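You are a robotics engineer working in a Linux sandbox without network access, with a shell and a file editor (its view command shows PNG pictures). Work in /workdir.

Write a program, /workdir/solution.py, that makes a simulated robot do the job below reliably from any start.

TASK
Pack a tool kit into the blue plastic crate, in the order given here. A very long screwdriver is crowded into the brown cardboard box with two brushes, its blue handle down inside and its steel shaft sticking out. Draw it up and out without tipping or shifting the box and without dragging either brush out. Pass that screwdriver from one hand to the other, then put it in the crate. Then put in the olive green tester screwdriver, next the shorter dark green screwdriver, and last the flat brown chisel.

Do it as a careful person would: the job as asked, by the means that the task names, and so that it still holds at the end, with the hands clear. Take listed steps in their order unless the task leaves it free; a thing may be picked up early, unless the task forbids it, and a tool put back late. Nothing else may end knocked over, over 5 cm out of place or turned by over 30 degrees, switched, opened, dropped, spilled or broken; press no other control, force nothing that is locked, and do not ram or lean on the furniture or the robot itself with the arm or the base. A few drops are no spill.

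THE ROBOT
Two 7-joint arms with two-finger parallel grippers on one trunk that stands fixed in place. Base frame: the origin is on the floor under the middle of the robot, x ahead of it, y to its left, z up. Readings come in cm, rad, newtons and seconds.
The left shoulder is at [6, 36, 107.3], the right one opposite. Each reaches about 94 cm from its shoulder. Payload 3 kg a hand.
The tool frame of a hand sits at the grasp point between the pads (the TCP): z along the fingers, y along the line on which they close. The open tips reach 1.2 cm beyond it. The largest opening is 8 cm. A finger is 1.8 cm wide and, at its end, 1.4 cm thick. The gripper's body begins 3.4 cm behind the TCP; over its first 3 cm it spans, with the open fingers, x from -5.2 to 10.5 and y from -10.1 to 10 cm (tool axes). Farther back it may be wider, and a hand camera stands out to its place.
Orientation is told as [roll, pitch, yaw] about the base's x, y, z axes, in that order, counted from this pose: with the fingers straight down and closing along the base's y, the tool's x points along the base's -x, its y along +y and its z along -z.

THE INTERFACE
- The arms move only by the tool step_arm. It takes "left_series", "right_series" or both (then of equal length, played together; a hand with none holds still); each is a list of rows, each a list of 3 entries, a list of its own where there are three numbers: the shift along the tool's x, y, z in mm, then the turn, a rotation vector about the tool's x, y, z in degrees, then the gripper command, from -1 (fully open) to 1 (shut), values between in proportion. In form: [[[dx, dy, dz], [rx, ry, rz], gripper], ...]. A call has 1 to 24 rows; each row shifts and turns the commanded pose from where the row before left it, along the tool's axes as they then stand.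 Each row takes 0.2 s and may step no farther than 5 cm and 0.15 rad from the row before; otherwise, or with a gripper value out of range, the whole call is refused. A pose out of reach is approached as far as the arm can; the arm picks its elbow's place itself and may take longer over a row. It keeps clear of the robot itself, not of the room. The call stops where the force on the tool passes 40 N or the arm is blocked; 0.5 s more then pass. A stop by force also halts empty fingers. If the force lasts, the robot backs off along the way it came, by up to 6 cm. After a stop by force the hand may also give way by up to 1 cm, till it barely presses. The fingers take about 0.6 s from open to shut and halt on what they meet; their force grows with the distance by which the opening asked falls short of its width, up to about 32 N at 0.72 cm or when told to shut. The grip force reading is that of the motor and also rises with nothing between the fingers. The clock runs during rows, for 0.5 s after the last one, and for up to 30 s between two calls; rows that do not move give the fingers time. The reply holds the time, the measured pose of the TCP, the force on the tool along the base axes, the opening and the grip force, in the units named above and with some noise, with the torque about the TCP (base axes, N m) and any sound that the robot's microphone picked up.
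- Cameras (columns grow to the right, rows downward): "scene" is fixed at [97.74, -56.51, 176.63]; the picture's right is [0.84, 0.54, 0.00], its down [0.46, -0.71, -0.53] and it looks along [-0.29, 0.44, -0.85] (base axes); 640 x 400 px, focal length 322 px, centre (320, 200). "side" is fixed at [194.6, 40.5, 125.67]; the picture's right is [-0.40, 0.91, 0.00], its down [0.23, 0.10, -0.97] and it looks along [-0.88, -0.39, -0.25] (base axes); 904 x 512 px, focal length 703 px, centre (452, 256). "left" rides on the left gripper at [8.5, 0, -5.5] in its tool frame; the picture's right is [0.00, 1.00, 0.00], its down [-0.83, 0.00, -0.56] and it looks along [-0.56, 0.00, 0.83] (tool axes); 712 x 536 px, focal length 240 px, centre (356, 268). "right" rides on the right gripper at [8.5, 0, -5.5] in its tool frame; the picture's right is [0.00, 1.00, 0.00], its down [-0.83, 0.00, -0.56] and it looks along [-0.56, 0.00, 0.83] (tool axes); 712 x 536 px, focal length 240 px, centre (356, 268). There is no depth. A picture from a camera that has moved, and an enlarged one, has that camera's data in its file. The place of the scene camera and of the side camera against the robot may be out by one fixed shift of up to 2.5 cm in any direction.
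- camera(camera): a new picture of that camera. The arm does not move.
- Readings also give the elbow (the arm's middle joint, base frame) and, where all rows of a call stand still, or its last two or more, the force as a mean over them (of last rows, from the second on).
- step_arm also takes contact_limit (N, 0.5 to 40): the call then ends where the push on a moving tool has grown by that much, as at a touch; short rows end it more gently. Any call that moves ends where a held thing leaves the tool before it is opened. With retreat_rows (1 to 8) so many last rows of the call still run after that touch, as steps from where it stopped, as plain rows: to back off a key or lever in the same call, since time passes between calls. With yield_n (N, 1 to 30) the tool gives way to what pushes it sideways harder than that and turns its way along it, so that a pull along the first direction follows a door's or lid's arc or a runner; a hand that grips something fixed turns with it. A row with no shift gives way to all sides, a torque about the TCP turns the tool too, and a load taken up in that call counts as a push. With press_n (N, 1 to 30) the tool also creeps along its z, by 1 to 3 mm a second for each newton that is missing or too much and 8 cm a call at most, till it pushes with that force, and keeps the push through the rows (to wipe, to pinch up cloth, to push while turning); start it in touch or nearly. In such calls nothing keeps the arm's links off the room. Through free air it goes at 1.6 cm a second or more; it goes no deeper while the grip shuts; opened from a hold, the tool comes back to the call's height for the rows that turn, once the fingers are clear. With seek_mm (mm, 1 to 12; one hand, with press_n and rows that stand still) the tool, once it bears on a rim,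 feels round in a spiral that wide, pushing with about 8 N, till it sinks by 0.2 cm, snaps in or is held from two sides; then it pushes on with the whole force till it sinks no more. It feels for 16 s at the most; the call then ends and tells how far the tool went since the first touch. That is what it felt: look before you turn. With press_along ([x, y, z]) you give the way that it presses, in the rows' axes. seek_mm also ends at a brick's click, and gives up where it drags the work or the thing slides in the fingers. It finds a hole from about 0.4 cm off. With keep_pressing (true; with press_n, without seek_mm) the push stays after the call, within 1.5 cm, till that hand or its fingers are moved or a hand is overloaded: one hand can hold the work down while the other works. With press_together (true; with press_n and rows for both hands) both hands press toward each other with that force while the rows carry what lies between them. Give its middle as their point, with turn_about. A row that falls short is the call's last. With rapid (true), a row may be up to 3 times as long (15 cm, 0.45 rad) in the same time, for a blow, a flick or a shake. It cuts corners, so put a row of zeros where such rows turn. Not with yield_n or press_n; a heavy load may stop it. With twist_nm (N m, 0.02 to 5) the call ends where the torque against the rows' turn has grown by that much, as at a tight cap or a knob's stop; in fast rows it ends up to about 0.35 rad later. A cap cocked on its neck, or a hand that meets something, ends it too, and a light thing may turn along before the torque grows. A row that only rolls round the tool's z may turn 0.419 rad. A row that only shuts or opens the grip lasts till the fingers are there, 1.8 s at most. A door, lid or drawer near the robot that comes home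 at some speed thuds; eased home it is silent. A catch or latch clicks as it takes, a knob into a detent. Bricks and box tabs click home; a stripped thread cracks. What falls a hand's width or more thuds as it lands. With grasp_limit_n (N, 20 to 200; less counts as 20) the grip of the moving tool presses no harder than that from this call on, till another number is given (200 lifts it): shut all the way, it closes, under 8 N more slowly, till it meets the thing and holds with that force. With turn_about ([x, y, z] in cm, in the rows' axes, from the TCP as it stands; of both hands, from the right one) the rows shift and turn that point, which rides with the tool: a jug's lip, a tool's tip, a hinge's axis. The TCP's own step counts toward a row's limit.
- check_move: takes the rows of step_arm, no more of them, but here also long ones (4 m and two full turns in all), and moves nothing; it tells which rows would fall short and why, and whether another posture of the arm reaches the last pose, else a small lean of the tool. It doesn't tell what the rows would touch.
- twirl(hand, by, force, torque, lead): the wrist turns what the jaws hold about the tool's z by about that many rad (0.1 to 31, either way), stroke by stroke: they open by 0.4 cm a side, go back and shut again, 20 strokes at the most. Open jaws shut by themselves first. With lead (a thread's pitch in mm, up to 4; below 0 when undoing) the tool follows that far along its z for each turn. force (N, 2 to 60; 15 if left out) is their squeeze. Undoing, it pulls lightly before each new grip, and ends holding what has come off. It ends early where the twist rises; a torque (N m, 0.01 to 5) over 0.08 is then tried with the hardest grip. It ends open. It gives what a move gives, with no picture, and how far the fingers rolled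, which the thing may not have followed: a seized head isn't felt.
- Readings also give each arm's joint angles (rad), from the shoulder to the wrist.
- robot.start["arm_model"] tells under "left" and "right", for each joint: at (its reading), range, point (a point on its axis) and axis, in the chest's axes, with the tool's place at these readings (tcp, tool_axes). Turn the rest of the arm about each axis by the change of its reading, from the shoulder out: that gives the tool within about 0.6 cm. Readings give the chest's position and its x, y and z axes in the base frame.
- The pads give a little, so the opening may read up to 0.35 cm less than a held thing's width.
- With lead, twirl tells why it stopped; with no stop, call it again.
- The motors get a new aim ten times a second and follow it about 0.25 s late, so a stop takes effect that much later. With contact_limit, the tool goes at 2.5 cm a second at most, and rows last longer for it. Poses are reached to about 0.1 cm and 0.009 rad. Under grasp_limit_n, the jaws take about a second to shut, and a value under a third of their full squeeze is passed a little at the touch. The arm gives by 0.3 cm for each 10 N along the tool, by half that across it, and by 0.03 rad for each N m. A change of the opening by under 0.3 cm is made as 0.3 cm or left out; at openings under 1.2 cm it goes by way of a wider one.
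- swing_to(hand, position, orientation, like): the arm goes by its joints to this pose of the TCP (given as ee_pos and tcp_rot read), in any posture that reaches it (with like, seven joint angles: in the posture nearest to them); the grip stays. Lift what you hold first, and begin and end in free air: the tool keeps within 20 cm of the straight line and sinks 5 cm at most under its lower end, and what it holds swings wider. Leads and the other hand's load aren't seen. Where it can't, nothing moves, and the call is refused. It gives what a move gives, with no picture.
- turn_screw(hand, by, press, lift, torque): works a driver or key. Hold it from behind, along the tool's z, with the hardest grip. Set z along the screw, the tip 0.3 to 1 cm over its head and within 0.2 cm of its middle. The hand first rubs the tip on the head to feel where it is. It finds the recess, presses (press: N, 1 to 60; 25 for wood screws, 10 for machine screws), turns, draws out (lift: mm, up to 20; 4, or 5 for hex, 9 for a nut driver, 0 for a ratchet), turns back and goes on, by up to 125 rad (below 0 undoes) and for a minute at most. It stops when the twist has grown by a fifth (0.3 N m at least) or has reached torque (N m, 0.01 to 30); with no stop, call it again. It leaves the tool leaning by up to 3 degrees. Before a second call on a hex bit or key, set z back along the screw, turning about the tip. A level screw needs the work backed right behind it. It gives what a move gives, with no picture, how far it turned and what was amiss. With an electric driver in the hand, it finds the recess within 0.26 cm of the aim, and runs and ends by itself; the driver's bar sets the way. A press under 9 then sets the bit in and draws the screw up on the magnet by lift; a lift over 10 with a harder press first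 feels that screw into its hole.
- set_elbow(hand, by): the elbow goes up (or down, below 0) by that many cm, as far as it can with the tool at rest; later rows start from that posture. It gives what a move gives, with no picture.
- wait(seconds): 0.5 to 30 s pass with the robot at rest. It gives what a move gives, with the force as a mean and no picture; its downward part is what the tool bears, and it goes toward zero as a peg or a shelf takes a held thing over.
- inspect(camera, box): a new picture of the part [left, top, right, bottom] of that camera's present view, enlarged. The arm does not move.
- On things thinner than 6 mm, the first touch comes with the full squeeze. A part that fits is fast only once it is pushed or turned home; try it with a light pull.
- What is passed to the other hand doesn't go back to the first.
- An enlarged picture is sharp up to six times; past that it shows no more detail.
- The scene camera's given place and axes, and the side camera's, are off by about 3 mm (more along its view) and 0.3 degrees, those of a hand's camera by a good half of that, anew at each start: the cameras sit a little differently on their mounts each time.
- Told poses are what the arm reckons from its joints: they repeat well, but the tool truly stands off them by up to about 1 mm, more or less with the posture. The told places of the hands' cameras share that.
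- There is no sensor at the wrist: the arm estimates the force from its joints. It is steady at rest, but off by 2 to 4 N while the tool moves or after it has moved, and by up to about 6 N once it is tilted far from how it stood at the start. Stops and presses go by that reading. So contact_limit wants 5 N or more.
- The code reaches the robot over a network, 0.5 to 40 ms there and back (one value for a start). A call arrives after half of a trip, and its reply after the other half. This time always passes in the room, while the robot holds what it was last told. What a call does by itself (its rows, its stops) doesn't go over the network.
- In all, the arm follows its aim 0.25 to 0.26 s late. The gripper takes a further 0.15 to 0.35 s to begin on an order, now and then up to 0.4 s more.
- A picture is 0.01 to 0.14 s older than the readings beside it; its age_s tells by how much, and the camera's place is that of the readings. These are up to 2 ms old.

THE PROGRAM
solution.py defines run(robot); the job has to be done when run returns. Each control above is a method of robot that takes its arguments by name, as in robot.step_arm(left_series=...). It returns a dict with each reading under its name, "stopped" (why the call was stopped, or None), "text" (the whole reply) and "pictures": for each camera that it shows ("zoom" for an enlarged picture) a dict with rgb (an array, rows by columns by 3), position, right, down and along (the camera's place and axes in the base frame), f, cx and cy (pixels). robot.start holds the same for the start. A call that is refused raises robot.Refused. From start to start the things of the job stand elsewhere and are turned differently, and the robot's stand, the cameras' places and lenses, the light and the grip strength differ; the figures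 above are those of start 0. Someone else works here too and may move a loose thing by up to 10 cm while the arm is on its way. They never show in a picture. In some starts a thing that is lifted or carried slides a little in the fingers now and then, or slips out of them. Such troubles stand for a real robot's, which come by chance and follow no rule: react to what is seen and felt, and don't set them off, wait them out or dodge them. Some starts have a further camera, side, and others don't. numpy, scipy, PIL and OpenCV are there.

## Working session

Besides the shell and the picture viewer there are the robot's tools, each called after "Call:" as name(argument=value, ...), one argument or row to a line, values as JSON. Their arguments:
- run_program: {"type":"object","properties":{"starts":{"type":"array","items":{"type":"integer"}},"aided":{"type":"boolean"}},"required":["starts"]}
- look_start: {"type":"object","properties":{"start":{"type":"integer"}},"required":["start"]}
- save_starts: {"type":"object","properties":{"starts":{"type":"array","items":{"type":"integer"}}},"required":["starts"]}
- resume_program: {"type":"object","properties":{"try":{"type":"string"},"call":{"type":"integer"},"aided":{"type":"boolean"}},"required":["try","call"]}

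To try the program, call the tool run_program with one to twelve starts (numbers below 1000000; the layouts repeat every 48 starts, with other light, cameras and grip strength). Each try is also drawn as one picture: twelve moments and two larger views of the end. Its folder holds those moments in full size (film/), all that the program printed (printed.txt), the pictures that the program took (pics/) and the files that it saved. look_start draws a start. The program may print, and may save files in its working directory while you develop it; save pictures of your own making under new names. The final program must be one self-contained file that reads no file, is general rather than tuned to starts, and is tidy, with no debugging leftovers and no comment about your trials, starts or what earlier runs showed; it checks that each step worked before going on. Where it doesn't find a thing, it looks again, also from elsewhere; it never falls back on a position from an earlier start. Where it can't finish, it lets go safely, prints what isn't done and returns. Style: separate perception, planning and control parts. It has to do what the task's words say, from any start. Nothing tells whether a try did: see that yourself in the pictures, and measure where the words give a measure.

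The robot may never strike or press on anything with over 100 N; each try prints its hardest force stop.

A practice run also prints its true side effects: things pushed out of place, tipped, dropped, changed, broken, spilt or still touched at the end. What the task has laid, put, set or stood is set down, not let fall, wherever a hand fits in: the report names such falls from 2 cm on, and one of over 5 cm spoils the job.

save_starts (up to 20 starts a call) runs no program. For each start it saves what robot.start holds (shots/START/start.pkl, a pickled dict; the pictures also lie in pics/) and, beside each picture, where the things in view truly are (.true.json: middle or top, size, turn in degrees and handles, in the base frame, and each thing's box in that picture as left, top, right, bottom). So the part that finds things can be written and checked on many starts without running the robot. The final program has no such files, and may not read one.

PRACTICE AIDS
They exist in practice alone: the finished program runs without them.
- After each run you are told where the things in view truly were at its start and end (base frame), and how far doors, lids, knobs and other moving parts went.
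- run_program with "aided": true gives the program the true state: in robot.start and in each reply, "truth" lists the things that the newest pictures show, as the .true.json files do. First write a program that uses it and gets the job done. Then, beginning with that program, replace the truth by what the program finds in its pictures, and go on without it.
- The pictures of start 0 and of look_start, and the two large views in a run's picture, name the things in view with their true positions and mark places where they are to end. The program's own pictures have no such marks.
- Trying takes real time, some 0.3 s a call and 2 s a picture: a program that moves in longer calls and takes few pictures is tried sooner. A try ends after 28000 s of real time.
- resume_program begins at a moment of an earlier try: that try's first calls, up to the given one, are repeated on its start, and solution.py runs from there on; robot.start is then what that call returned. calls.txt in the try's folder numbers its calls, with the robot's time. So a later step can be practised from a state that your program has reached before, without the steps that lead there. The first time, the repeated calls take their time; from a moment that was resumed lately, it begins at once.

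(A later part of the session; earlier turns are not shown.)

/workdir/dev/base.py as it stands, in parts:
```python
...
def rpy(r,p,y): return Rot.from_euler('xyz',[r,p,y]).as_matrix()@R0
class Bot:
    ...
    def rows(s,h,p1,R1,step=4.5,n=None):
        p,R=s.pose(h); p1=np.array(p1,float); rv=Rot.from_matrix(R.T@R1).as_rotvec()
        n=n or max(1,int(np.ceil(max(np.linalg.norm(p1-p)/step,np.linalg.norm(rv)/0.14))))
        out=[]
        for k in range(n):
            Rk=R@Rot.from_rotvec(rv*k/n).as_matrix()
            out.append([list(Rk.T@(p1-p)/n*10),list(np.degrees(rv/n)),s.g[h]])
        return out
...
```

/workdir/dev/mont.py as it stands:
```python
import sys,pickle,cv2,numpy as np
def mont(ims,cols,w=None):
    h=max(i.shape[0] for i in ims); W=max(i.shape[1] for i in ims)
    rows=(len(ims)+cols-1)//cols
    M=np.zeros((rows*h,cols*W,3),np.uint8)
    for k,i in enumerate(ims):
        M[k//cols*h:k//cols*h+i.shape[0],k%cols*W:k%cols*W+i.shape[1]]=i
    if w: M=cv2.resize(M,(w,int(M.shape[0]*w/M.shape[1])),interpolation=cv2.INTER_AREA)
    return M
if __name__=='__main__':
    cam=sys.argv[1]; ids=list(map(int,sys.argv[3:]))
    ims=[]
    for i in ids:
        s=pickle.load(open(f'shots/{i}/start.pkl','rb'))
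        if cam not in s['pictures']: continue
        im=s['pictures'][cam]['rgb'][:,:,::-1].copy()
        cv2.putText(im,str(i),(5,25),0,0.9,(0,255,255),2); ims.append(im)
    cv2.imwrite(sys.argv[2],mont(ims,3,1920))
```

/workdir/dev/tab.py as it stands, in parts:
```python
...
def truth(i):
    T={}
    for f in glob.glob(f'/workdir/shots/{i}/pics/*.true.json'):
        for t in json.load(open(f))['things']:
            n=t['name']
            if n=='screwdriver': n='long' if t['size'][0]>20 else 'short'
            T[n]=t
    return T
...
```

View /workdir/dev/m1.png

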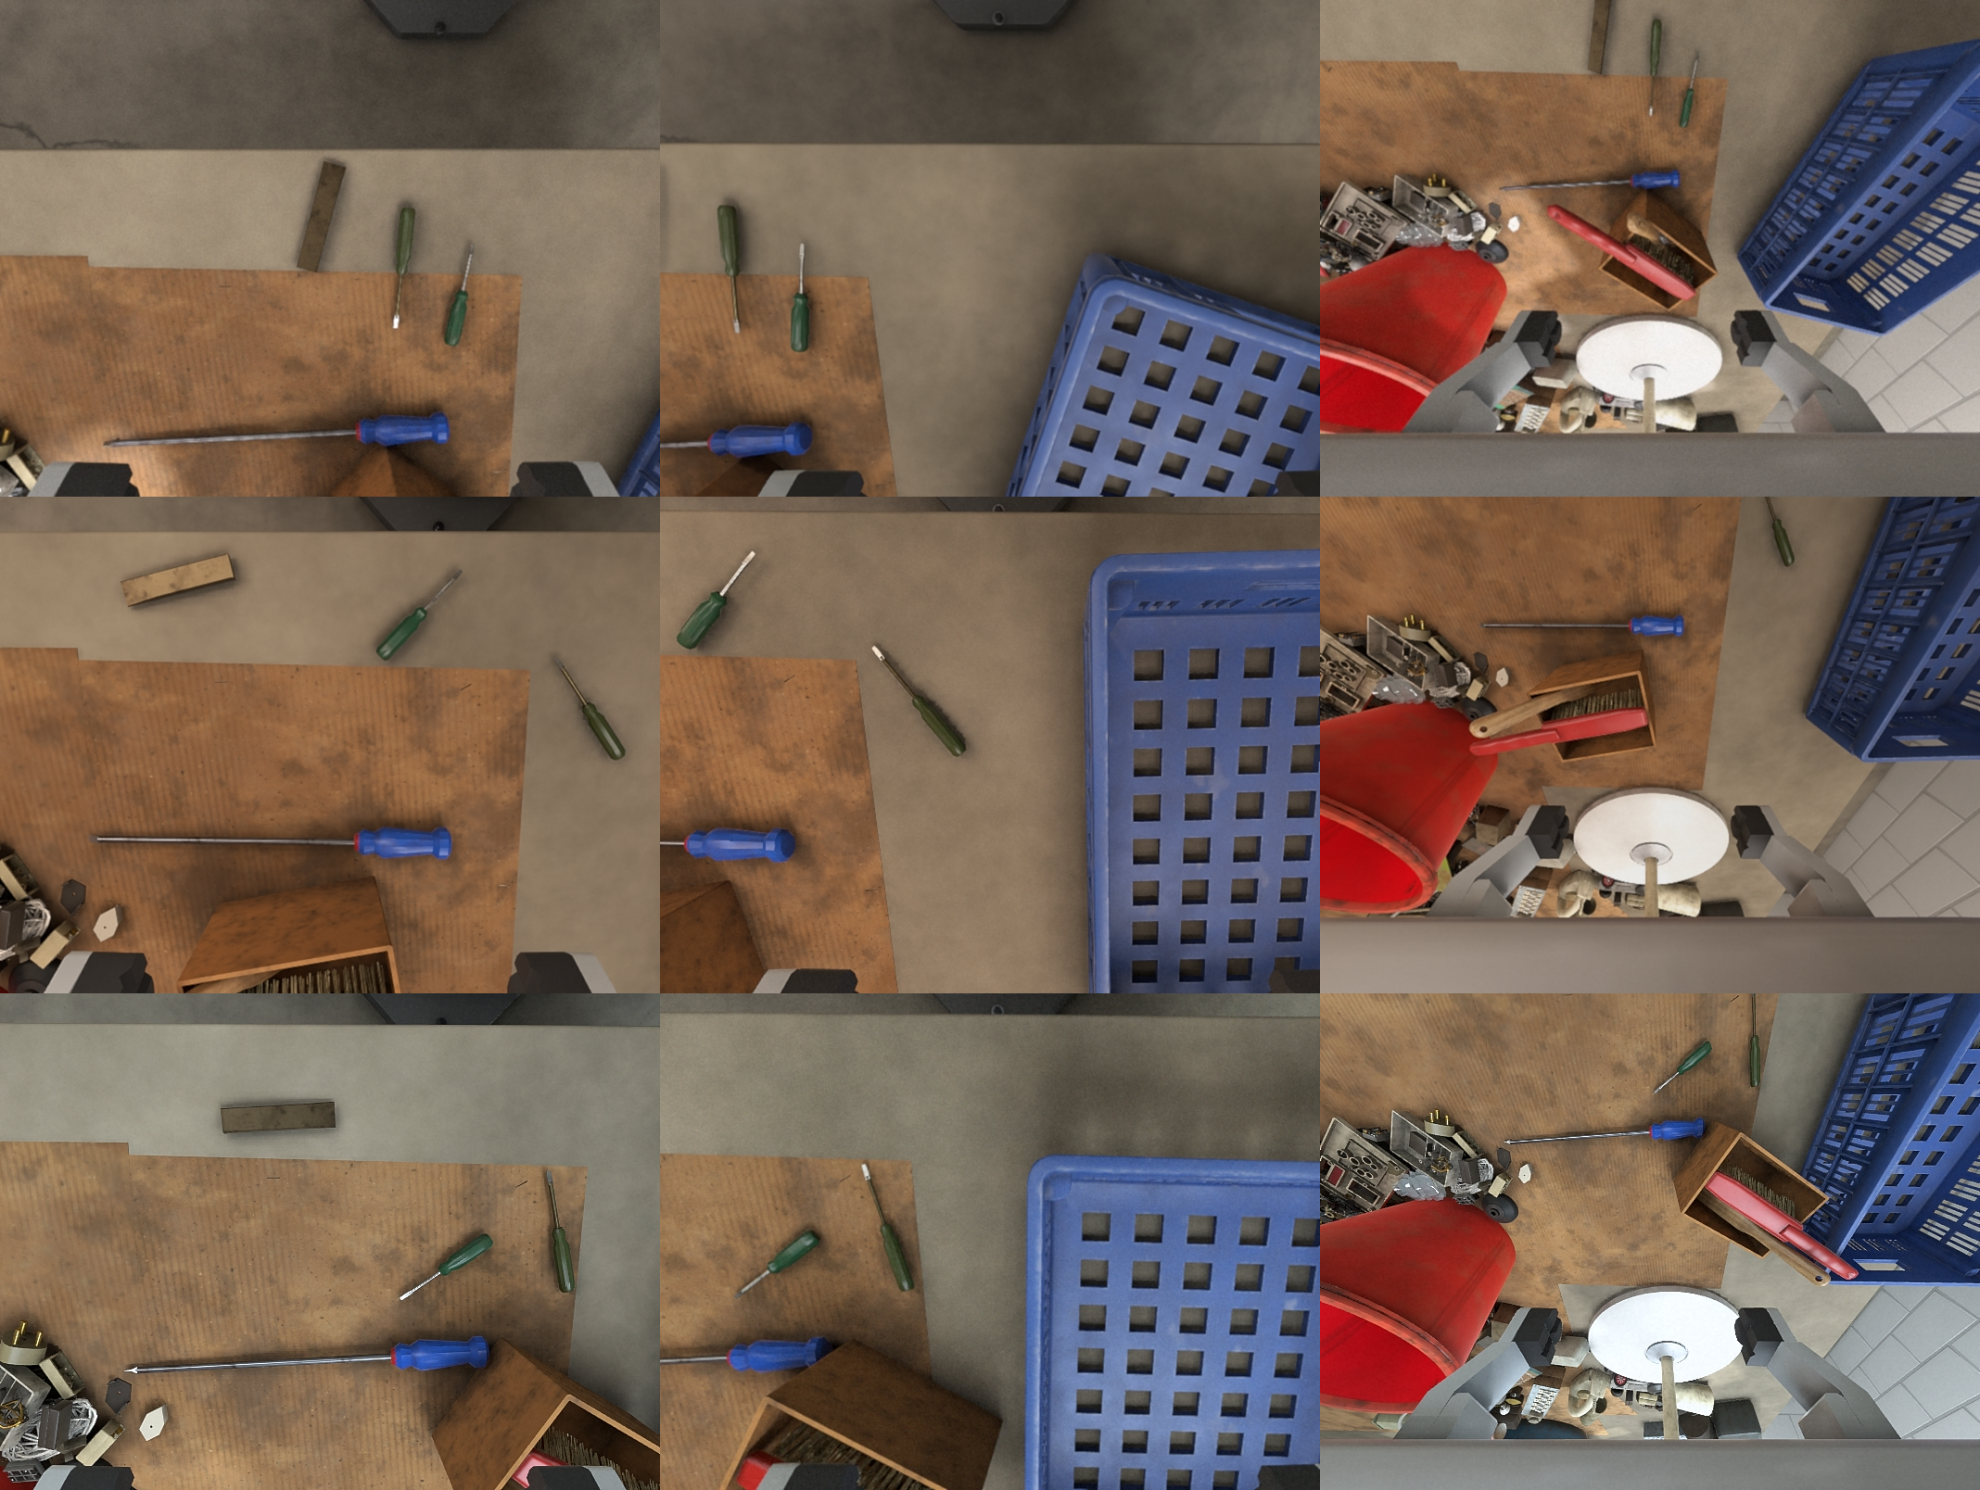

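```bash
cd /workdir
cat dev/base.py > solution.py; cat >> solution.py <<'E'
def both(b,pl,Rl,pr,Rr):
    n=max(len(b.rows('left',pl,Rl)),len(b.rows('right',pr,Rr)))
    b.last=b.r.step_arm(left_series=b.rows('left',pl,Rl,n=n),right_series=b.rows('right',pr,Rr,n=n))
def run(robot):
    b=Bot(robot)
    for dx,dy in [(5,0),(0,5),(-5,0),(0,-5),(0,0)]:
        both(b,[66+dx,14+dy,120],rpy(0,.05,0),[66+dx,-26+dy,120],rpy(0,.05,0))
        robot.camera(camera='right'); robot.camera(camera='left')
    robot.inspect(camera='right',box=[170,20,570,320])
    robot.inspect(camera='left',box=[120,20,520,320])
E
```

```text
(no output)
```

Call:
run_program(
  starts=[162,164,170,180,181,150],
)

```text
start 162: the program ran to its end; ended at 9 s after 17 calls; force stops 0; side effects: none; picture: runs/008_start162/film.png
truly, at the start (base frame, cm): screwdriver middle [81.9, -30.3, 76.0], turned -86.0 degrees; resale crate top [85.9, 23.6, 76.2], turned 162.0 degrees; tester screwdriver middle [64.3, -17.1, 75.7], turned -4.0 degrees; screwdriver middle [66.9, -11.1, 75.8], turned 171.0 degrees; cold chisel middle [59.4, -25.0, 75.5], turned 164.0 degrees; box middle [93.0, -16.1, 82.5], turned 49.0 degrees; plastic crate middle [85.9, 23.6, 83.5], turned 162.0 degrees
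truly, at the end (base frame, cm): screwdriver middle [81.9, -30.3, 76.0], turned -86.0 degrees; resale crate top [85.9, 23.6, 76.2], turned 162.0 degrees; tester screwdriver middle [64.3, -17.1, 75.7], turned -4.0 degrees; screwdriver middle [66.9, -11.1, 75.8], turned 171.0 degrees; cold chisel middle [59.4, -25.0, 75.5], turned 164.0 degrees; box middle [93.0, -16.1, 82.5], turned 49.0 degrees; hand brush middle [89.0, -20.7, 89.4], turned 49.0 degrees; wire brush middle [87.8, -16.0, 86.2], turned 18.0 degrees

start 164: the program ran to its end; ended at 9 s after 17 calls; force stops 0; side effects: none; picture: runs/008_start164/film.png
truly, at the start (base frame, cm): screwdriver middle [71.7, -30.6, 76.1], turned -90.0 degrees; resale crate top [70.0, 30.7, 76.2], turned -178.0 degrees; tester screwdriver middle [58.6, 0.6, 75.7], turned -142.0 degrees; screwdriver middle [50.2, -15.9, 75.8], turned 136.0 degrees; cold chisel middle [47.3, -37.9, 75.5], turned -77.0 degrees; box middle [83.7, -26.5, 82.5], turned 101.0 degrees; hand brush middle [84.9, -32.5, 89.4], turned 101.0 degrees; wire brush middle [80.3, -32.1, 86.1], turned 99.0 degrees; plastic crate middle [70.0, 30.7, 83.5], turned -178.0 degrees
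truly, at the end (base frame, cm): screwdriver middle [71.7, -30.6, 76.1], turned -90.0 degrees; resale crate top [70.0, 30.7, 76.2], turned -178.0 degrees; tester screwdriver middle [58.6, 0.6, 75.7], turned -142.0 degrees; screwdriver middle [50.2, -15.9, 75.8], turned 136.0 degrees; cold chisel middle [47.3, -37.9, 75.5], turned -77.0 degrees; box middle [83.7, -26.5, 82.5], turned 101.0 degrees; hand brush middle [84.9, -32.5, 89.4], turned 101.0 degrees; wire brush middle [80.3, -32.1, 86.1], turned 99.0 degrees; plastic crate middle [70.0, 30.7, 83.5], turned -178.0 degrees

start 170: the program ran to its end; ended at 8 s after 17 calls; force stops 0; side effects: none; picture: runs/008_start170/film.png
truly, at the start (base frame, cm): screwdriver middle [74.0, -27.0, 76.0], turned -86.0 degrees; resale crate top [75.8, 26.4, 76.2], turned -1.0 degrees; tester screwdriver middle [61.1, -2.4, 75.7], turned -164.0 degrees; screwdriver middle [64.6, -13.1, 75.8], turned -55.0 degrees; cold chisel middle [50.9, -28.9, 75.5], turned 93.0 degrees; box middle [81.5, -2.8, 82.6], turned -120.0 degrees; plastic crate middle [75.8, 26.4, 83.5], turned -1.0 degrees; hand brush middle [84.7, 2.5, 89.4], turned -121.0 degrees
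truly, at the end (base frame, cm): screwdriver middle [74.0, -27.0, 76.0], turned -86.0 degrees; resale crate top [75.8, 26.4, 76.2], turned -1.0 degrees; tester screwdriver middle [61.1, -2.4, 75.7], turned -164.0 degrees; screwdriver middle [64.6, -13.1, 75.8], turned -55.0 degrees; cold chisel middle [50.9, -28.9, 75.5], turned 93.0 degrees; box middle [81.5, -2.8, 82.6], turned -120.0 degrees; hand brush middle [84.7, 2.5, 89.4], turned -121.0 degrees; plastic crate middle [75.8, 26.4, 83.5], turned -1.0 degrees; wire brush middle [87.0, -0.4, 86.3], turned -113.0 degrees

start 180: the program ran to its end; ended at 9 s after 17 calls; force stops 0; side effects: none; picture: runs/008_start180/film.png
truly, at the start (base frame, cm): screwdriver middle [76.0, -22.4, 76.0], turned -83.0 degrees; resale crate top [81.5, 28.0, 76.2], turned -178.0 degrees; tester screwdriver middle [58.4, 6.0, 75.7], turned -32.0 degrees; screwdriver middle [53.9, -1.9, 75.8], turned 180.0 degrees; cold chisel middle [52.6, -22.8, 75.5], turned 178.0 degrees; box middle [84.0, -9.0, 82.5], turned 77.0 degrees; plastic crate middle [81.5, 28.0, 83.5], turned -178.0 degrees; hand brush middle [82.8, -14.6, 89.2], turned 77.0 degrees
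truly, at the end (base frame, cm): screwdriver middle [76.0, -22.4, 76.0], turned -83.0 degrees; resale crate top [81.5, 28.0, 76.2], turned -178.0 degrees; tester screwdriver middle [58.4, 6.0, 75.7], turned -32.0 degrees; screwdriver middle [53.9, -1.9, 75.8], turned 180.0 degrees; cold chisel middle [52.6, -22.8, 75.5], turned 178.0 degrees; box middle [84.0, -9.0, 82.5], turned 77.0 degrees; hand brush middle [82.8, -14.6, 89.2], turned 77.0 degrees; wire brush middle [79.0, -12.4, 85.9], turned 67.0 degrees; plastic crate middle [81.5, 28.0, 83.5], turned -178.0 degrees

start 181: the program ran to its end; ended at 10 s after 17 calls; force stops 0; side effects: none; picture: runs/008_start181/film.png
truly, at the start (base frame, cm): screwdriver middle [81.7, -25.6, 76.1], turned -90.0 degrees; resale crate top [71.5, 27.1, 76.2], turned -10.0 degrees; tester screwdriver middle [55.6, -13.4, 75.7], turned 98.0 degrees; screwdriver middle [72.3, -2.8, 75.8], turned 69.0 degrees; cold chisel middle [66.0, -18.0, 75.5], turned 0.0 degrees; box middle [70.3, -31.2, 82.5], turned 135.0 degrees; hand brush middle [74.6, -35.4, 89.4], turned 135.0 degrees; plastic crate middle [71.5, 27.1, 83.5], turned -10.0 degrees; wire brush middle [70.5, -37.7, 86.1], turned 133.0 degrees
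truly, at the end (base frame, cm): screwdriver middle [81.7, -25.6, 76.1], turned -90.0 degrees; resale crate top [71.5, 27.1, 76.2], turned -10.0 degrees; tester screwdriver middle [55.6, -13.4, 75.7], turned 98.0 degrees; screwdriver middle [72.3, -2.8, 75.8], turned 69.0 degrees; cold chisel middle [66.0, -18.0, 75.5], turned 0.0 degrees; box middle [70.3, -31.2, 82.5], turned 135.0 degrees; hand brush middle [74.6, -35.4, 89.4], turned 135.0 degrees; wire brush middle [70.5, -37.7, 86.1], turned 133.0 degrees; plastic crate middle [71.5, 27.1, 83.5], turned -10.0 degrees

start 150: the program ran to its end; ended at 8 s after 17 calls; force stops 0; side effects: none; picture: runs/008_start150/film.png
truly, at the start (base frame, cm): screwdriver middle [81.7, -25.6, 76.1], turned -90.0 degrees; resale crate top [78.7, 27.4, 76.2], turned 88.0 degrees; tester screwdriver middle [57.7, 14.9, 75.7], turned 76.0 degrees; screwdriver middle [63.2, -9.3, 75.8], turned -39.0 degrees; cold chisel middle [62.6, -23.3, 75.5], turned -18.0 degrees; box middle [99.5, -9.1, 82.5], turned 135.0 degrees; plastic crate middle [78.7, 27.4, 83.5], turned 88.0 degrees
truly, at the end (base frame, cm): screwdriver middle [81.7, -25.6, 76.1], turned -90.0 degrees; resale crate top [78.7, 27.4, 76.2], turned 88.0 degrees; tester screwdriver middle [57.7, 14.9, 75.7], turned 76.0 degrees; screwdriver middle [63.2, -9.3, 75.8], turned -39.0 degrees; cold chisel middle [62.6, -23.3, 75.5], turned -18.0 degrees; box middle [99.5, -9.1, 82.5], turned 135.0 degrees; plastic crate middle [78.7, 27.4, 83.5], turned 88.0 degrees
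```

```bash
cd /workdir && cat > dev/data.py <<'E'
import json,glob,cv2,numpy as np,os
def load(path):
    d=json.load(open(path.replace('.png','.json')))
    for k in ['position','right','down','along']: d[k]=np.array(d[k])
    d['rgb']=cv2.imread(path)[:,:,::-1].copy()
    return d
def pics(run): return {os.path.basename(f)[:-4]:load(f) for f in sorted(glob.glob(f'/workdir/runs/{run}/pics/*.png'))}
E
cat > dev/st.py <<'E'
import sys,time,cv2,numpy as np
sys.path.insert(0,'/workdir/dev')
from data import *
from mont import mont
class View:
    def __init__(s,p):
        s.rgb=p['rgb']; s.c=np.array(p['position'],float)
        s.K=np.array([[p['f'],0,p['cx']-0.5],[0,p['f'],p['cy']-0.5],[0,0,1]])
        s.M=s.K@np.array([p['right'],p['down'],p['along']])
    def H(s,z): return s.M@np.array([[1,0,-s.c[0]],[0,1,-s.c[1]],[0,0,z-s.c[2]]])
def handmask(shape):
    m=np.ones(shape,np.uint8)
    m[462:]=0
    P=np.array([[85,470],[110,425],[205,355],[222,330],[268,330],[268,400],[205,440],[205,470]])
    cv2.fillPoly(m,[P,np.c_[712-P[:,0],P[:,1]]],0)
    return m
def feat(rgb):
    g=np.log(cv2.GaussianBlur(rgb.astype(np.float32),(0,0),0.7)+12)
    return g-cv2.GaussianBlur(g,(0,0),4)
def stereo(ref,others,zlo=66,zhi=112,n=96,win=7):
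    h,w=462,712
    m=handmask((536,712))
    inv=np.linspace(1/(ref.c[2]-zlo),1/(ref.c[2]-zhi),n); zs=ref.c[2]-1/inv
    a=feat(ref.rgb)[:h]; one=np.ones((1,3),np.float32)
    box=lambda x: cv2.blur(cv2.transform(x,one),(win,win))
    aa=box(a*a)
    F=[np.dstack([feat(o.rgb),m.astype(np.float32)]) for o in others]
    C=np.empty((n,h,w),np.float32)
    for i,z in enumerate(zs):
        cs=[]
        for o,f in zip(others,F):
            Hm=o.H(z)@np.linalg.inv(ref.H(z))
            b=cv2.warpPerspective(f,Hm,(w,h),flags=cv2.INTER_LINEAR|cv2.WARP_INVERSE_MAP)
            ok=b[...,3]>0.99; b=np.ascontiguousarray(b[...,:3])
            c=2*box(a*b)/(aa+box(b*b)+3e-4)
            c[~ok]=-1
            cs.append(c)
        C[i]=(np.maximum(cs[0],cs[2])+np.maximum(cs[1],cs[3]))/2
    k=C.argmax(0); best=C.max(0)
    kk=np.clip(k,1,n-2)
    l,c,r=[np.take_along_axis(C,(kk+d)[None],0)[0] for d in (-1,0,1)]
    sub=kk+np.clip(0.5*(l-r)/np.minimum(l-2*c+r,-1e-6),-.5,.5)
    second=np.full((h,w),-1,np.float32)
    for i in range(n): np.maximum(second,np.where(abs(k-i)>3,C[i],-1),out=second)
    Z=ref.c[2]-1/np.interp(sub,np.arange(n),inv)
    ok=(best>0.65)&(best-second>0.12)&(k>0)&(k<n-1)&(m[:h]>0)
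    d=np.where(ok,sub*16,-16).astype(np.int16)
    cv2.filterSpeckles(d,-16,60,12); ok=d>0
    v,u=np.nonzero(ok); ray=np.c_[u,v,np.ones(len(u))]@np.linalg.inv(ref.M).T
    P=ref.c+ray*((Z[ok]-ref.c[2])/ray[:,2])[:,None]
    return P,ref.rgb[v,u],np.where(ok,Z,np.nan)
def top(P,res=0.25):
    im=np.zeros((int(90/res),int(150/res),3),np.uint8)
    o=np.argsort(P[:,2]); P=P[o]
    r=((P[:,0]-35)/res).astype(int); c=((P[:,1]+80)/res).astype(int); ok=(r>=0)&(r<im.shape[0])&(c>=0)&(c<im.shape[1])
    col=cv2.applyColorMap(np.clip((P[:,2]-72)*8,0,255).astype(np.uint8)[:,None],cv2.COLORMAP_TURBO)[:,0]
    im[r[ok],c[ok]]=col[ok]
    return im
if __name__=='__main__':
    ims=[]
    for s in sys.argv[1:]:
        p=pics(f'008_start{s}'); out=[]
        for h in ['right','left']:
            V=[View(v) for k,v in p.items() if k.endswith(h) and not k.startswith('000')]
            t=time.time(); P,col,Z=stereo(V[4],V[:4]); out.append(P)
            z=P[(abs(P[:,2]-75)<1.5),2]; print(s,h,len(P),time.time()-t,np.median(z),z.std())
            if h=='right':
                im=cv2.applyColorMap(np.clip((np.nan_to_num(Z)-72)*8,0,255).astype(np.uint8),cv2.COLORMAP_TURBO); im[np.isnan(Z)]=0
                ims+= [V[4].rgb[:400,40:680,::-1],im[:400,40:680]]
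        ims.append(top(np.vstack(out)))
    cv2.imwrite('/workdir/dev/m1.png',mont(ims,3))
E
python3 dev/st.py 162 164 181
```

```text
162 right 88585 8.092082262039185 75.33018578528807 0.6125592437196704
162 left 77890 8.807655572891235 75.24503636448704 0.6189825447794612
164 right 109346 8.574865579605103 74.80906764042533 0.6450190694185785
164 left 125258 7.954291105270386 75.0763299225248 0.6011214359760967
181 right 116799 6.9508280754089355 74.82432781318954 0.5942808915793723
181 left 96100 6.3494484424591064 75.31561434632934 0.6732894360474496
```

View /workdir/dev/m1.png

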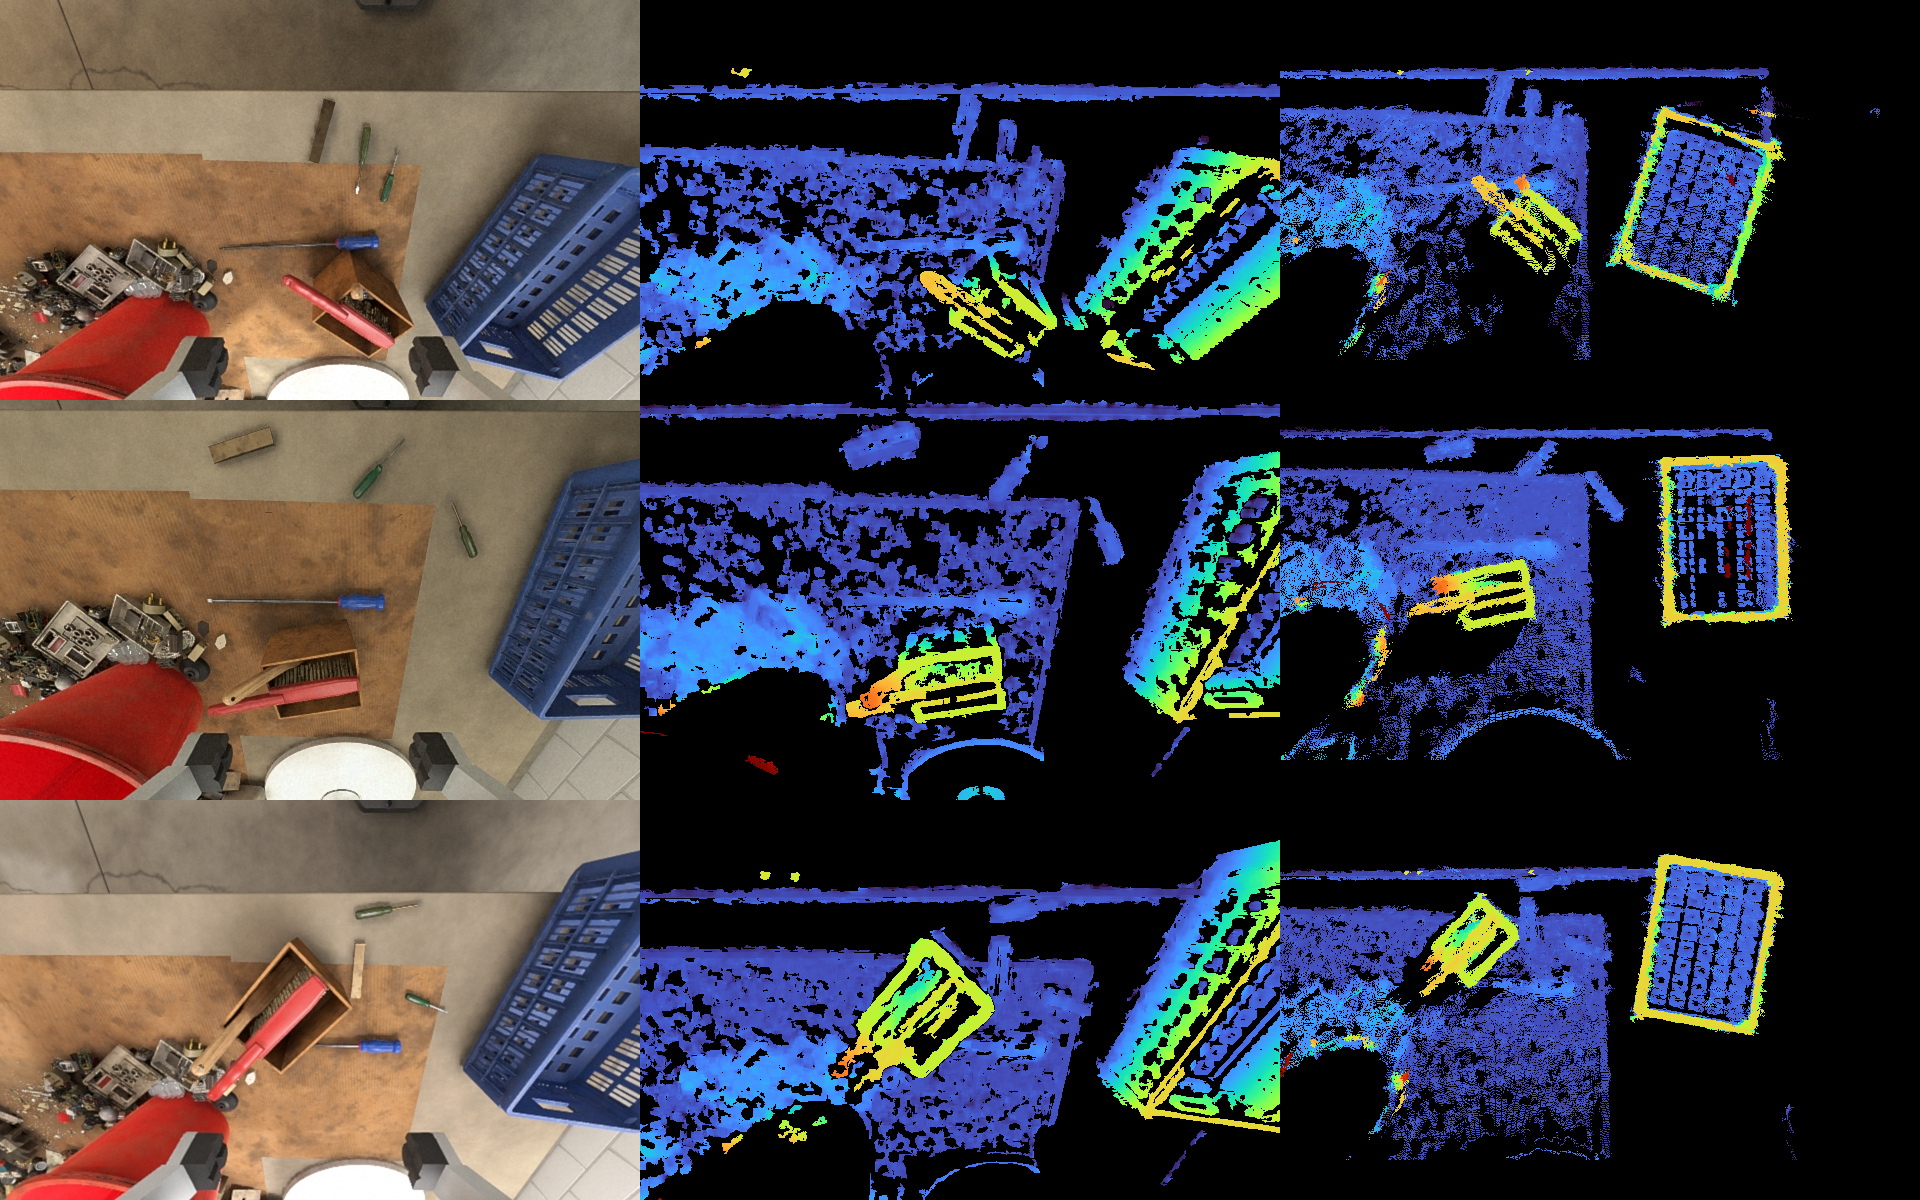

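```bash
cd /workdir
cat > dev/crops.py <<'E'
import sys,cv2,numpy as np
sys.path.insert(0,'/workdir/dev')
from data import *; from st import View; from tab import truth; from mont import mont
def crop(V,c,yaw,L,W,res):
    a=np.radians(yaw); u=np.array([np.cos(a),np.sin(a)]); v=np.array([-u[1],u[0]])
    o=np.array(c[:2])-u*L/2-v*W/2
    A=np.array([[u[0]*res,v[0]*res,o[0]],[u[1]*res,v[1]*res,o[1]],[0,0,1]])
    return cv2.warpPerspective(V.rgb,V.H(c[2])@A,(int(L/res),int(W/res)),flags=cv2.INTER_CUBIC|cv2.WARP_INVERSE_MAP)
rows=[]
for s in [99,100,102,114,116,118,122,123,130,132,133,140]:
    p=pics(f'007_start{s}'); T=truth(s%48); r=[]
    for n,L in [('tester screwdriver',14),('short',14),('cold chisel',14),('long',40)]:
        t=T[n]; V=View(p['005_zoom' if t['centre'][1]>-2 else '003_zoom'])
        im=crop(V,t['centre'],t['yaw'],L,4.4,1/23)
        for k in range(L): cv2.line(im,(k*23,0),(k*23,6 if (k-L//2)%5 else 14),(255,255,0))
        r.append(im)
    rows.append(np.hstack(r))
cv2.imwrite('/workdir/dev/m1.png',np.vstack(rows)[:,:,::-1])
E
python3 dev/crops.py
```

```text
(no output)
```

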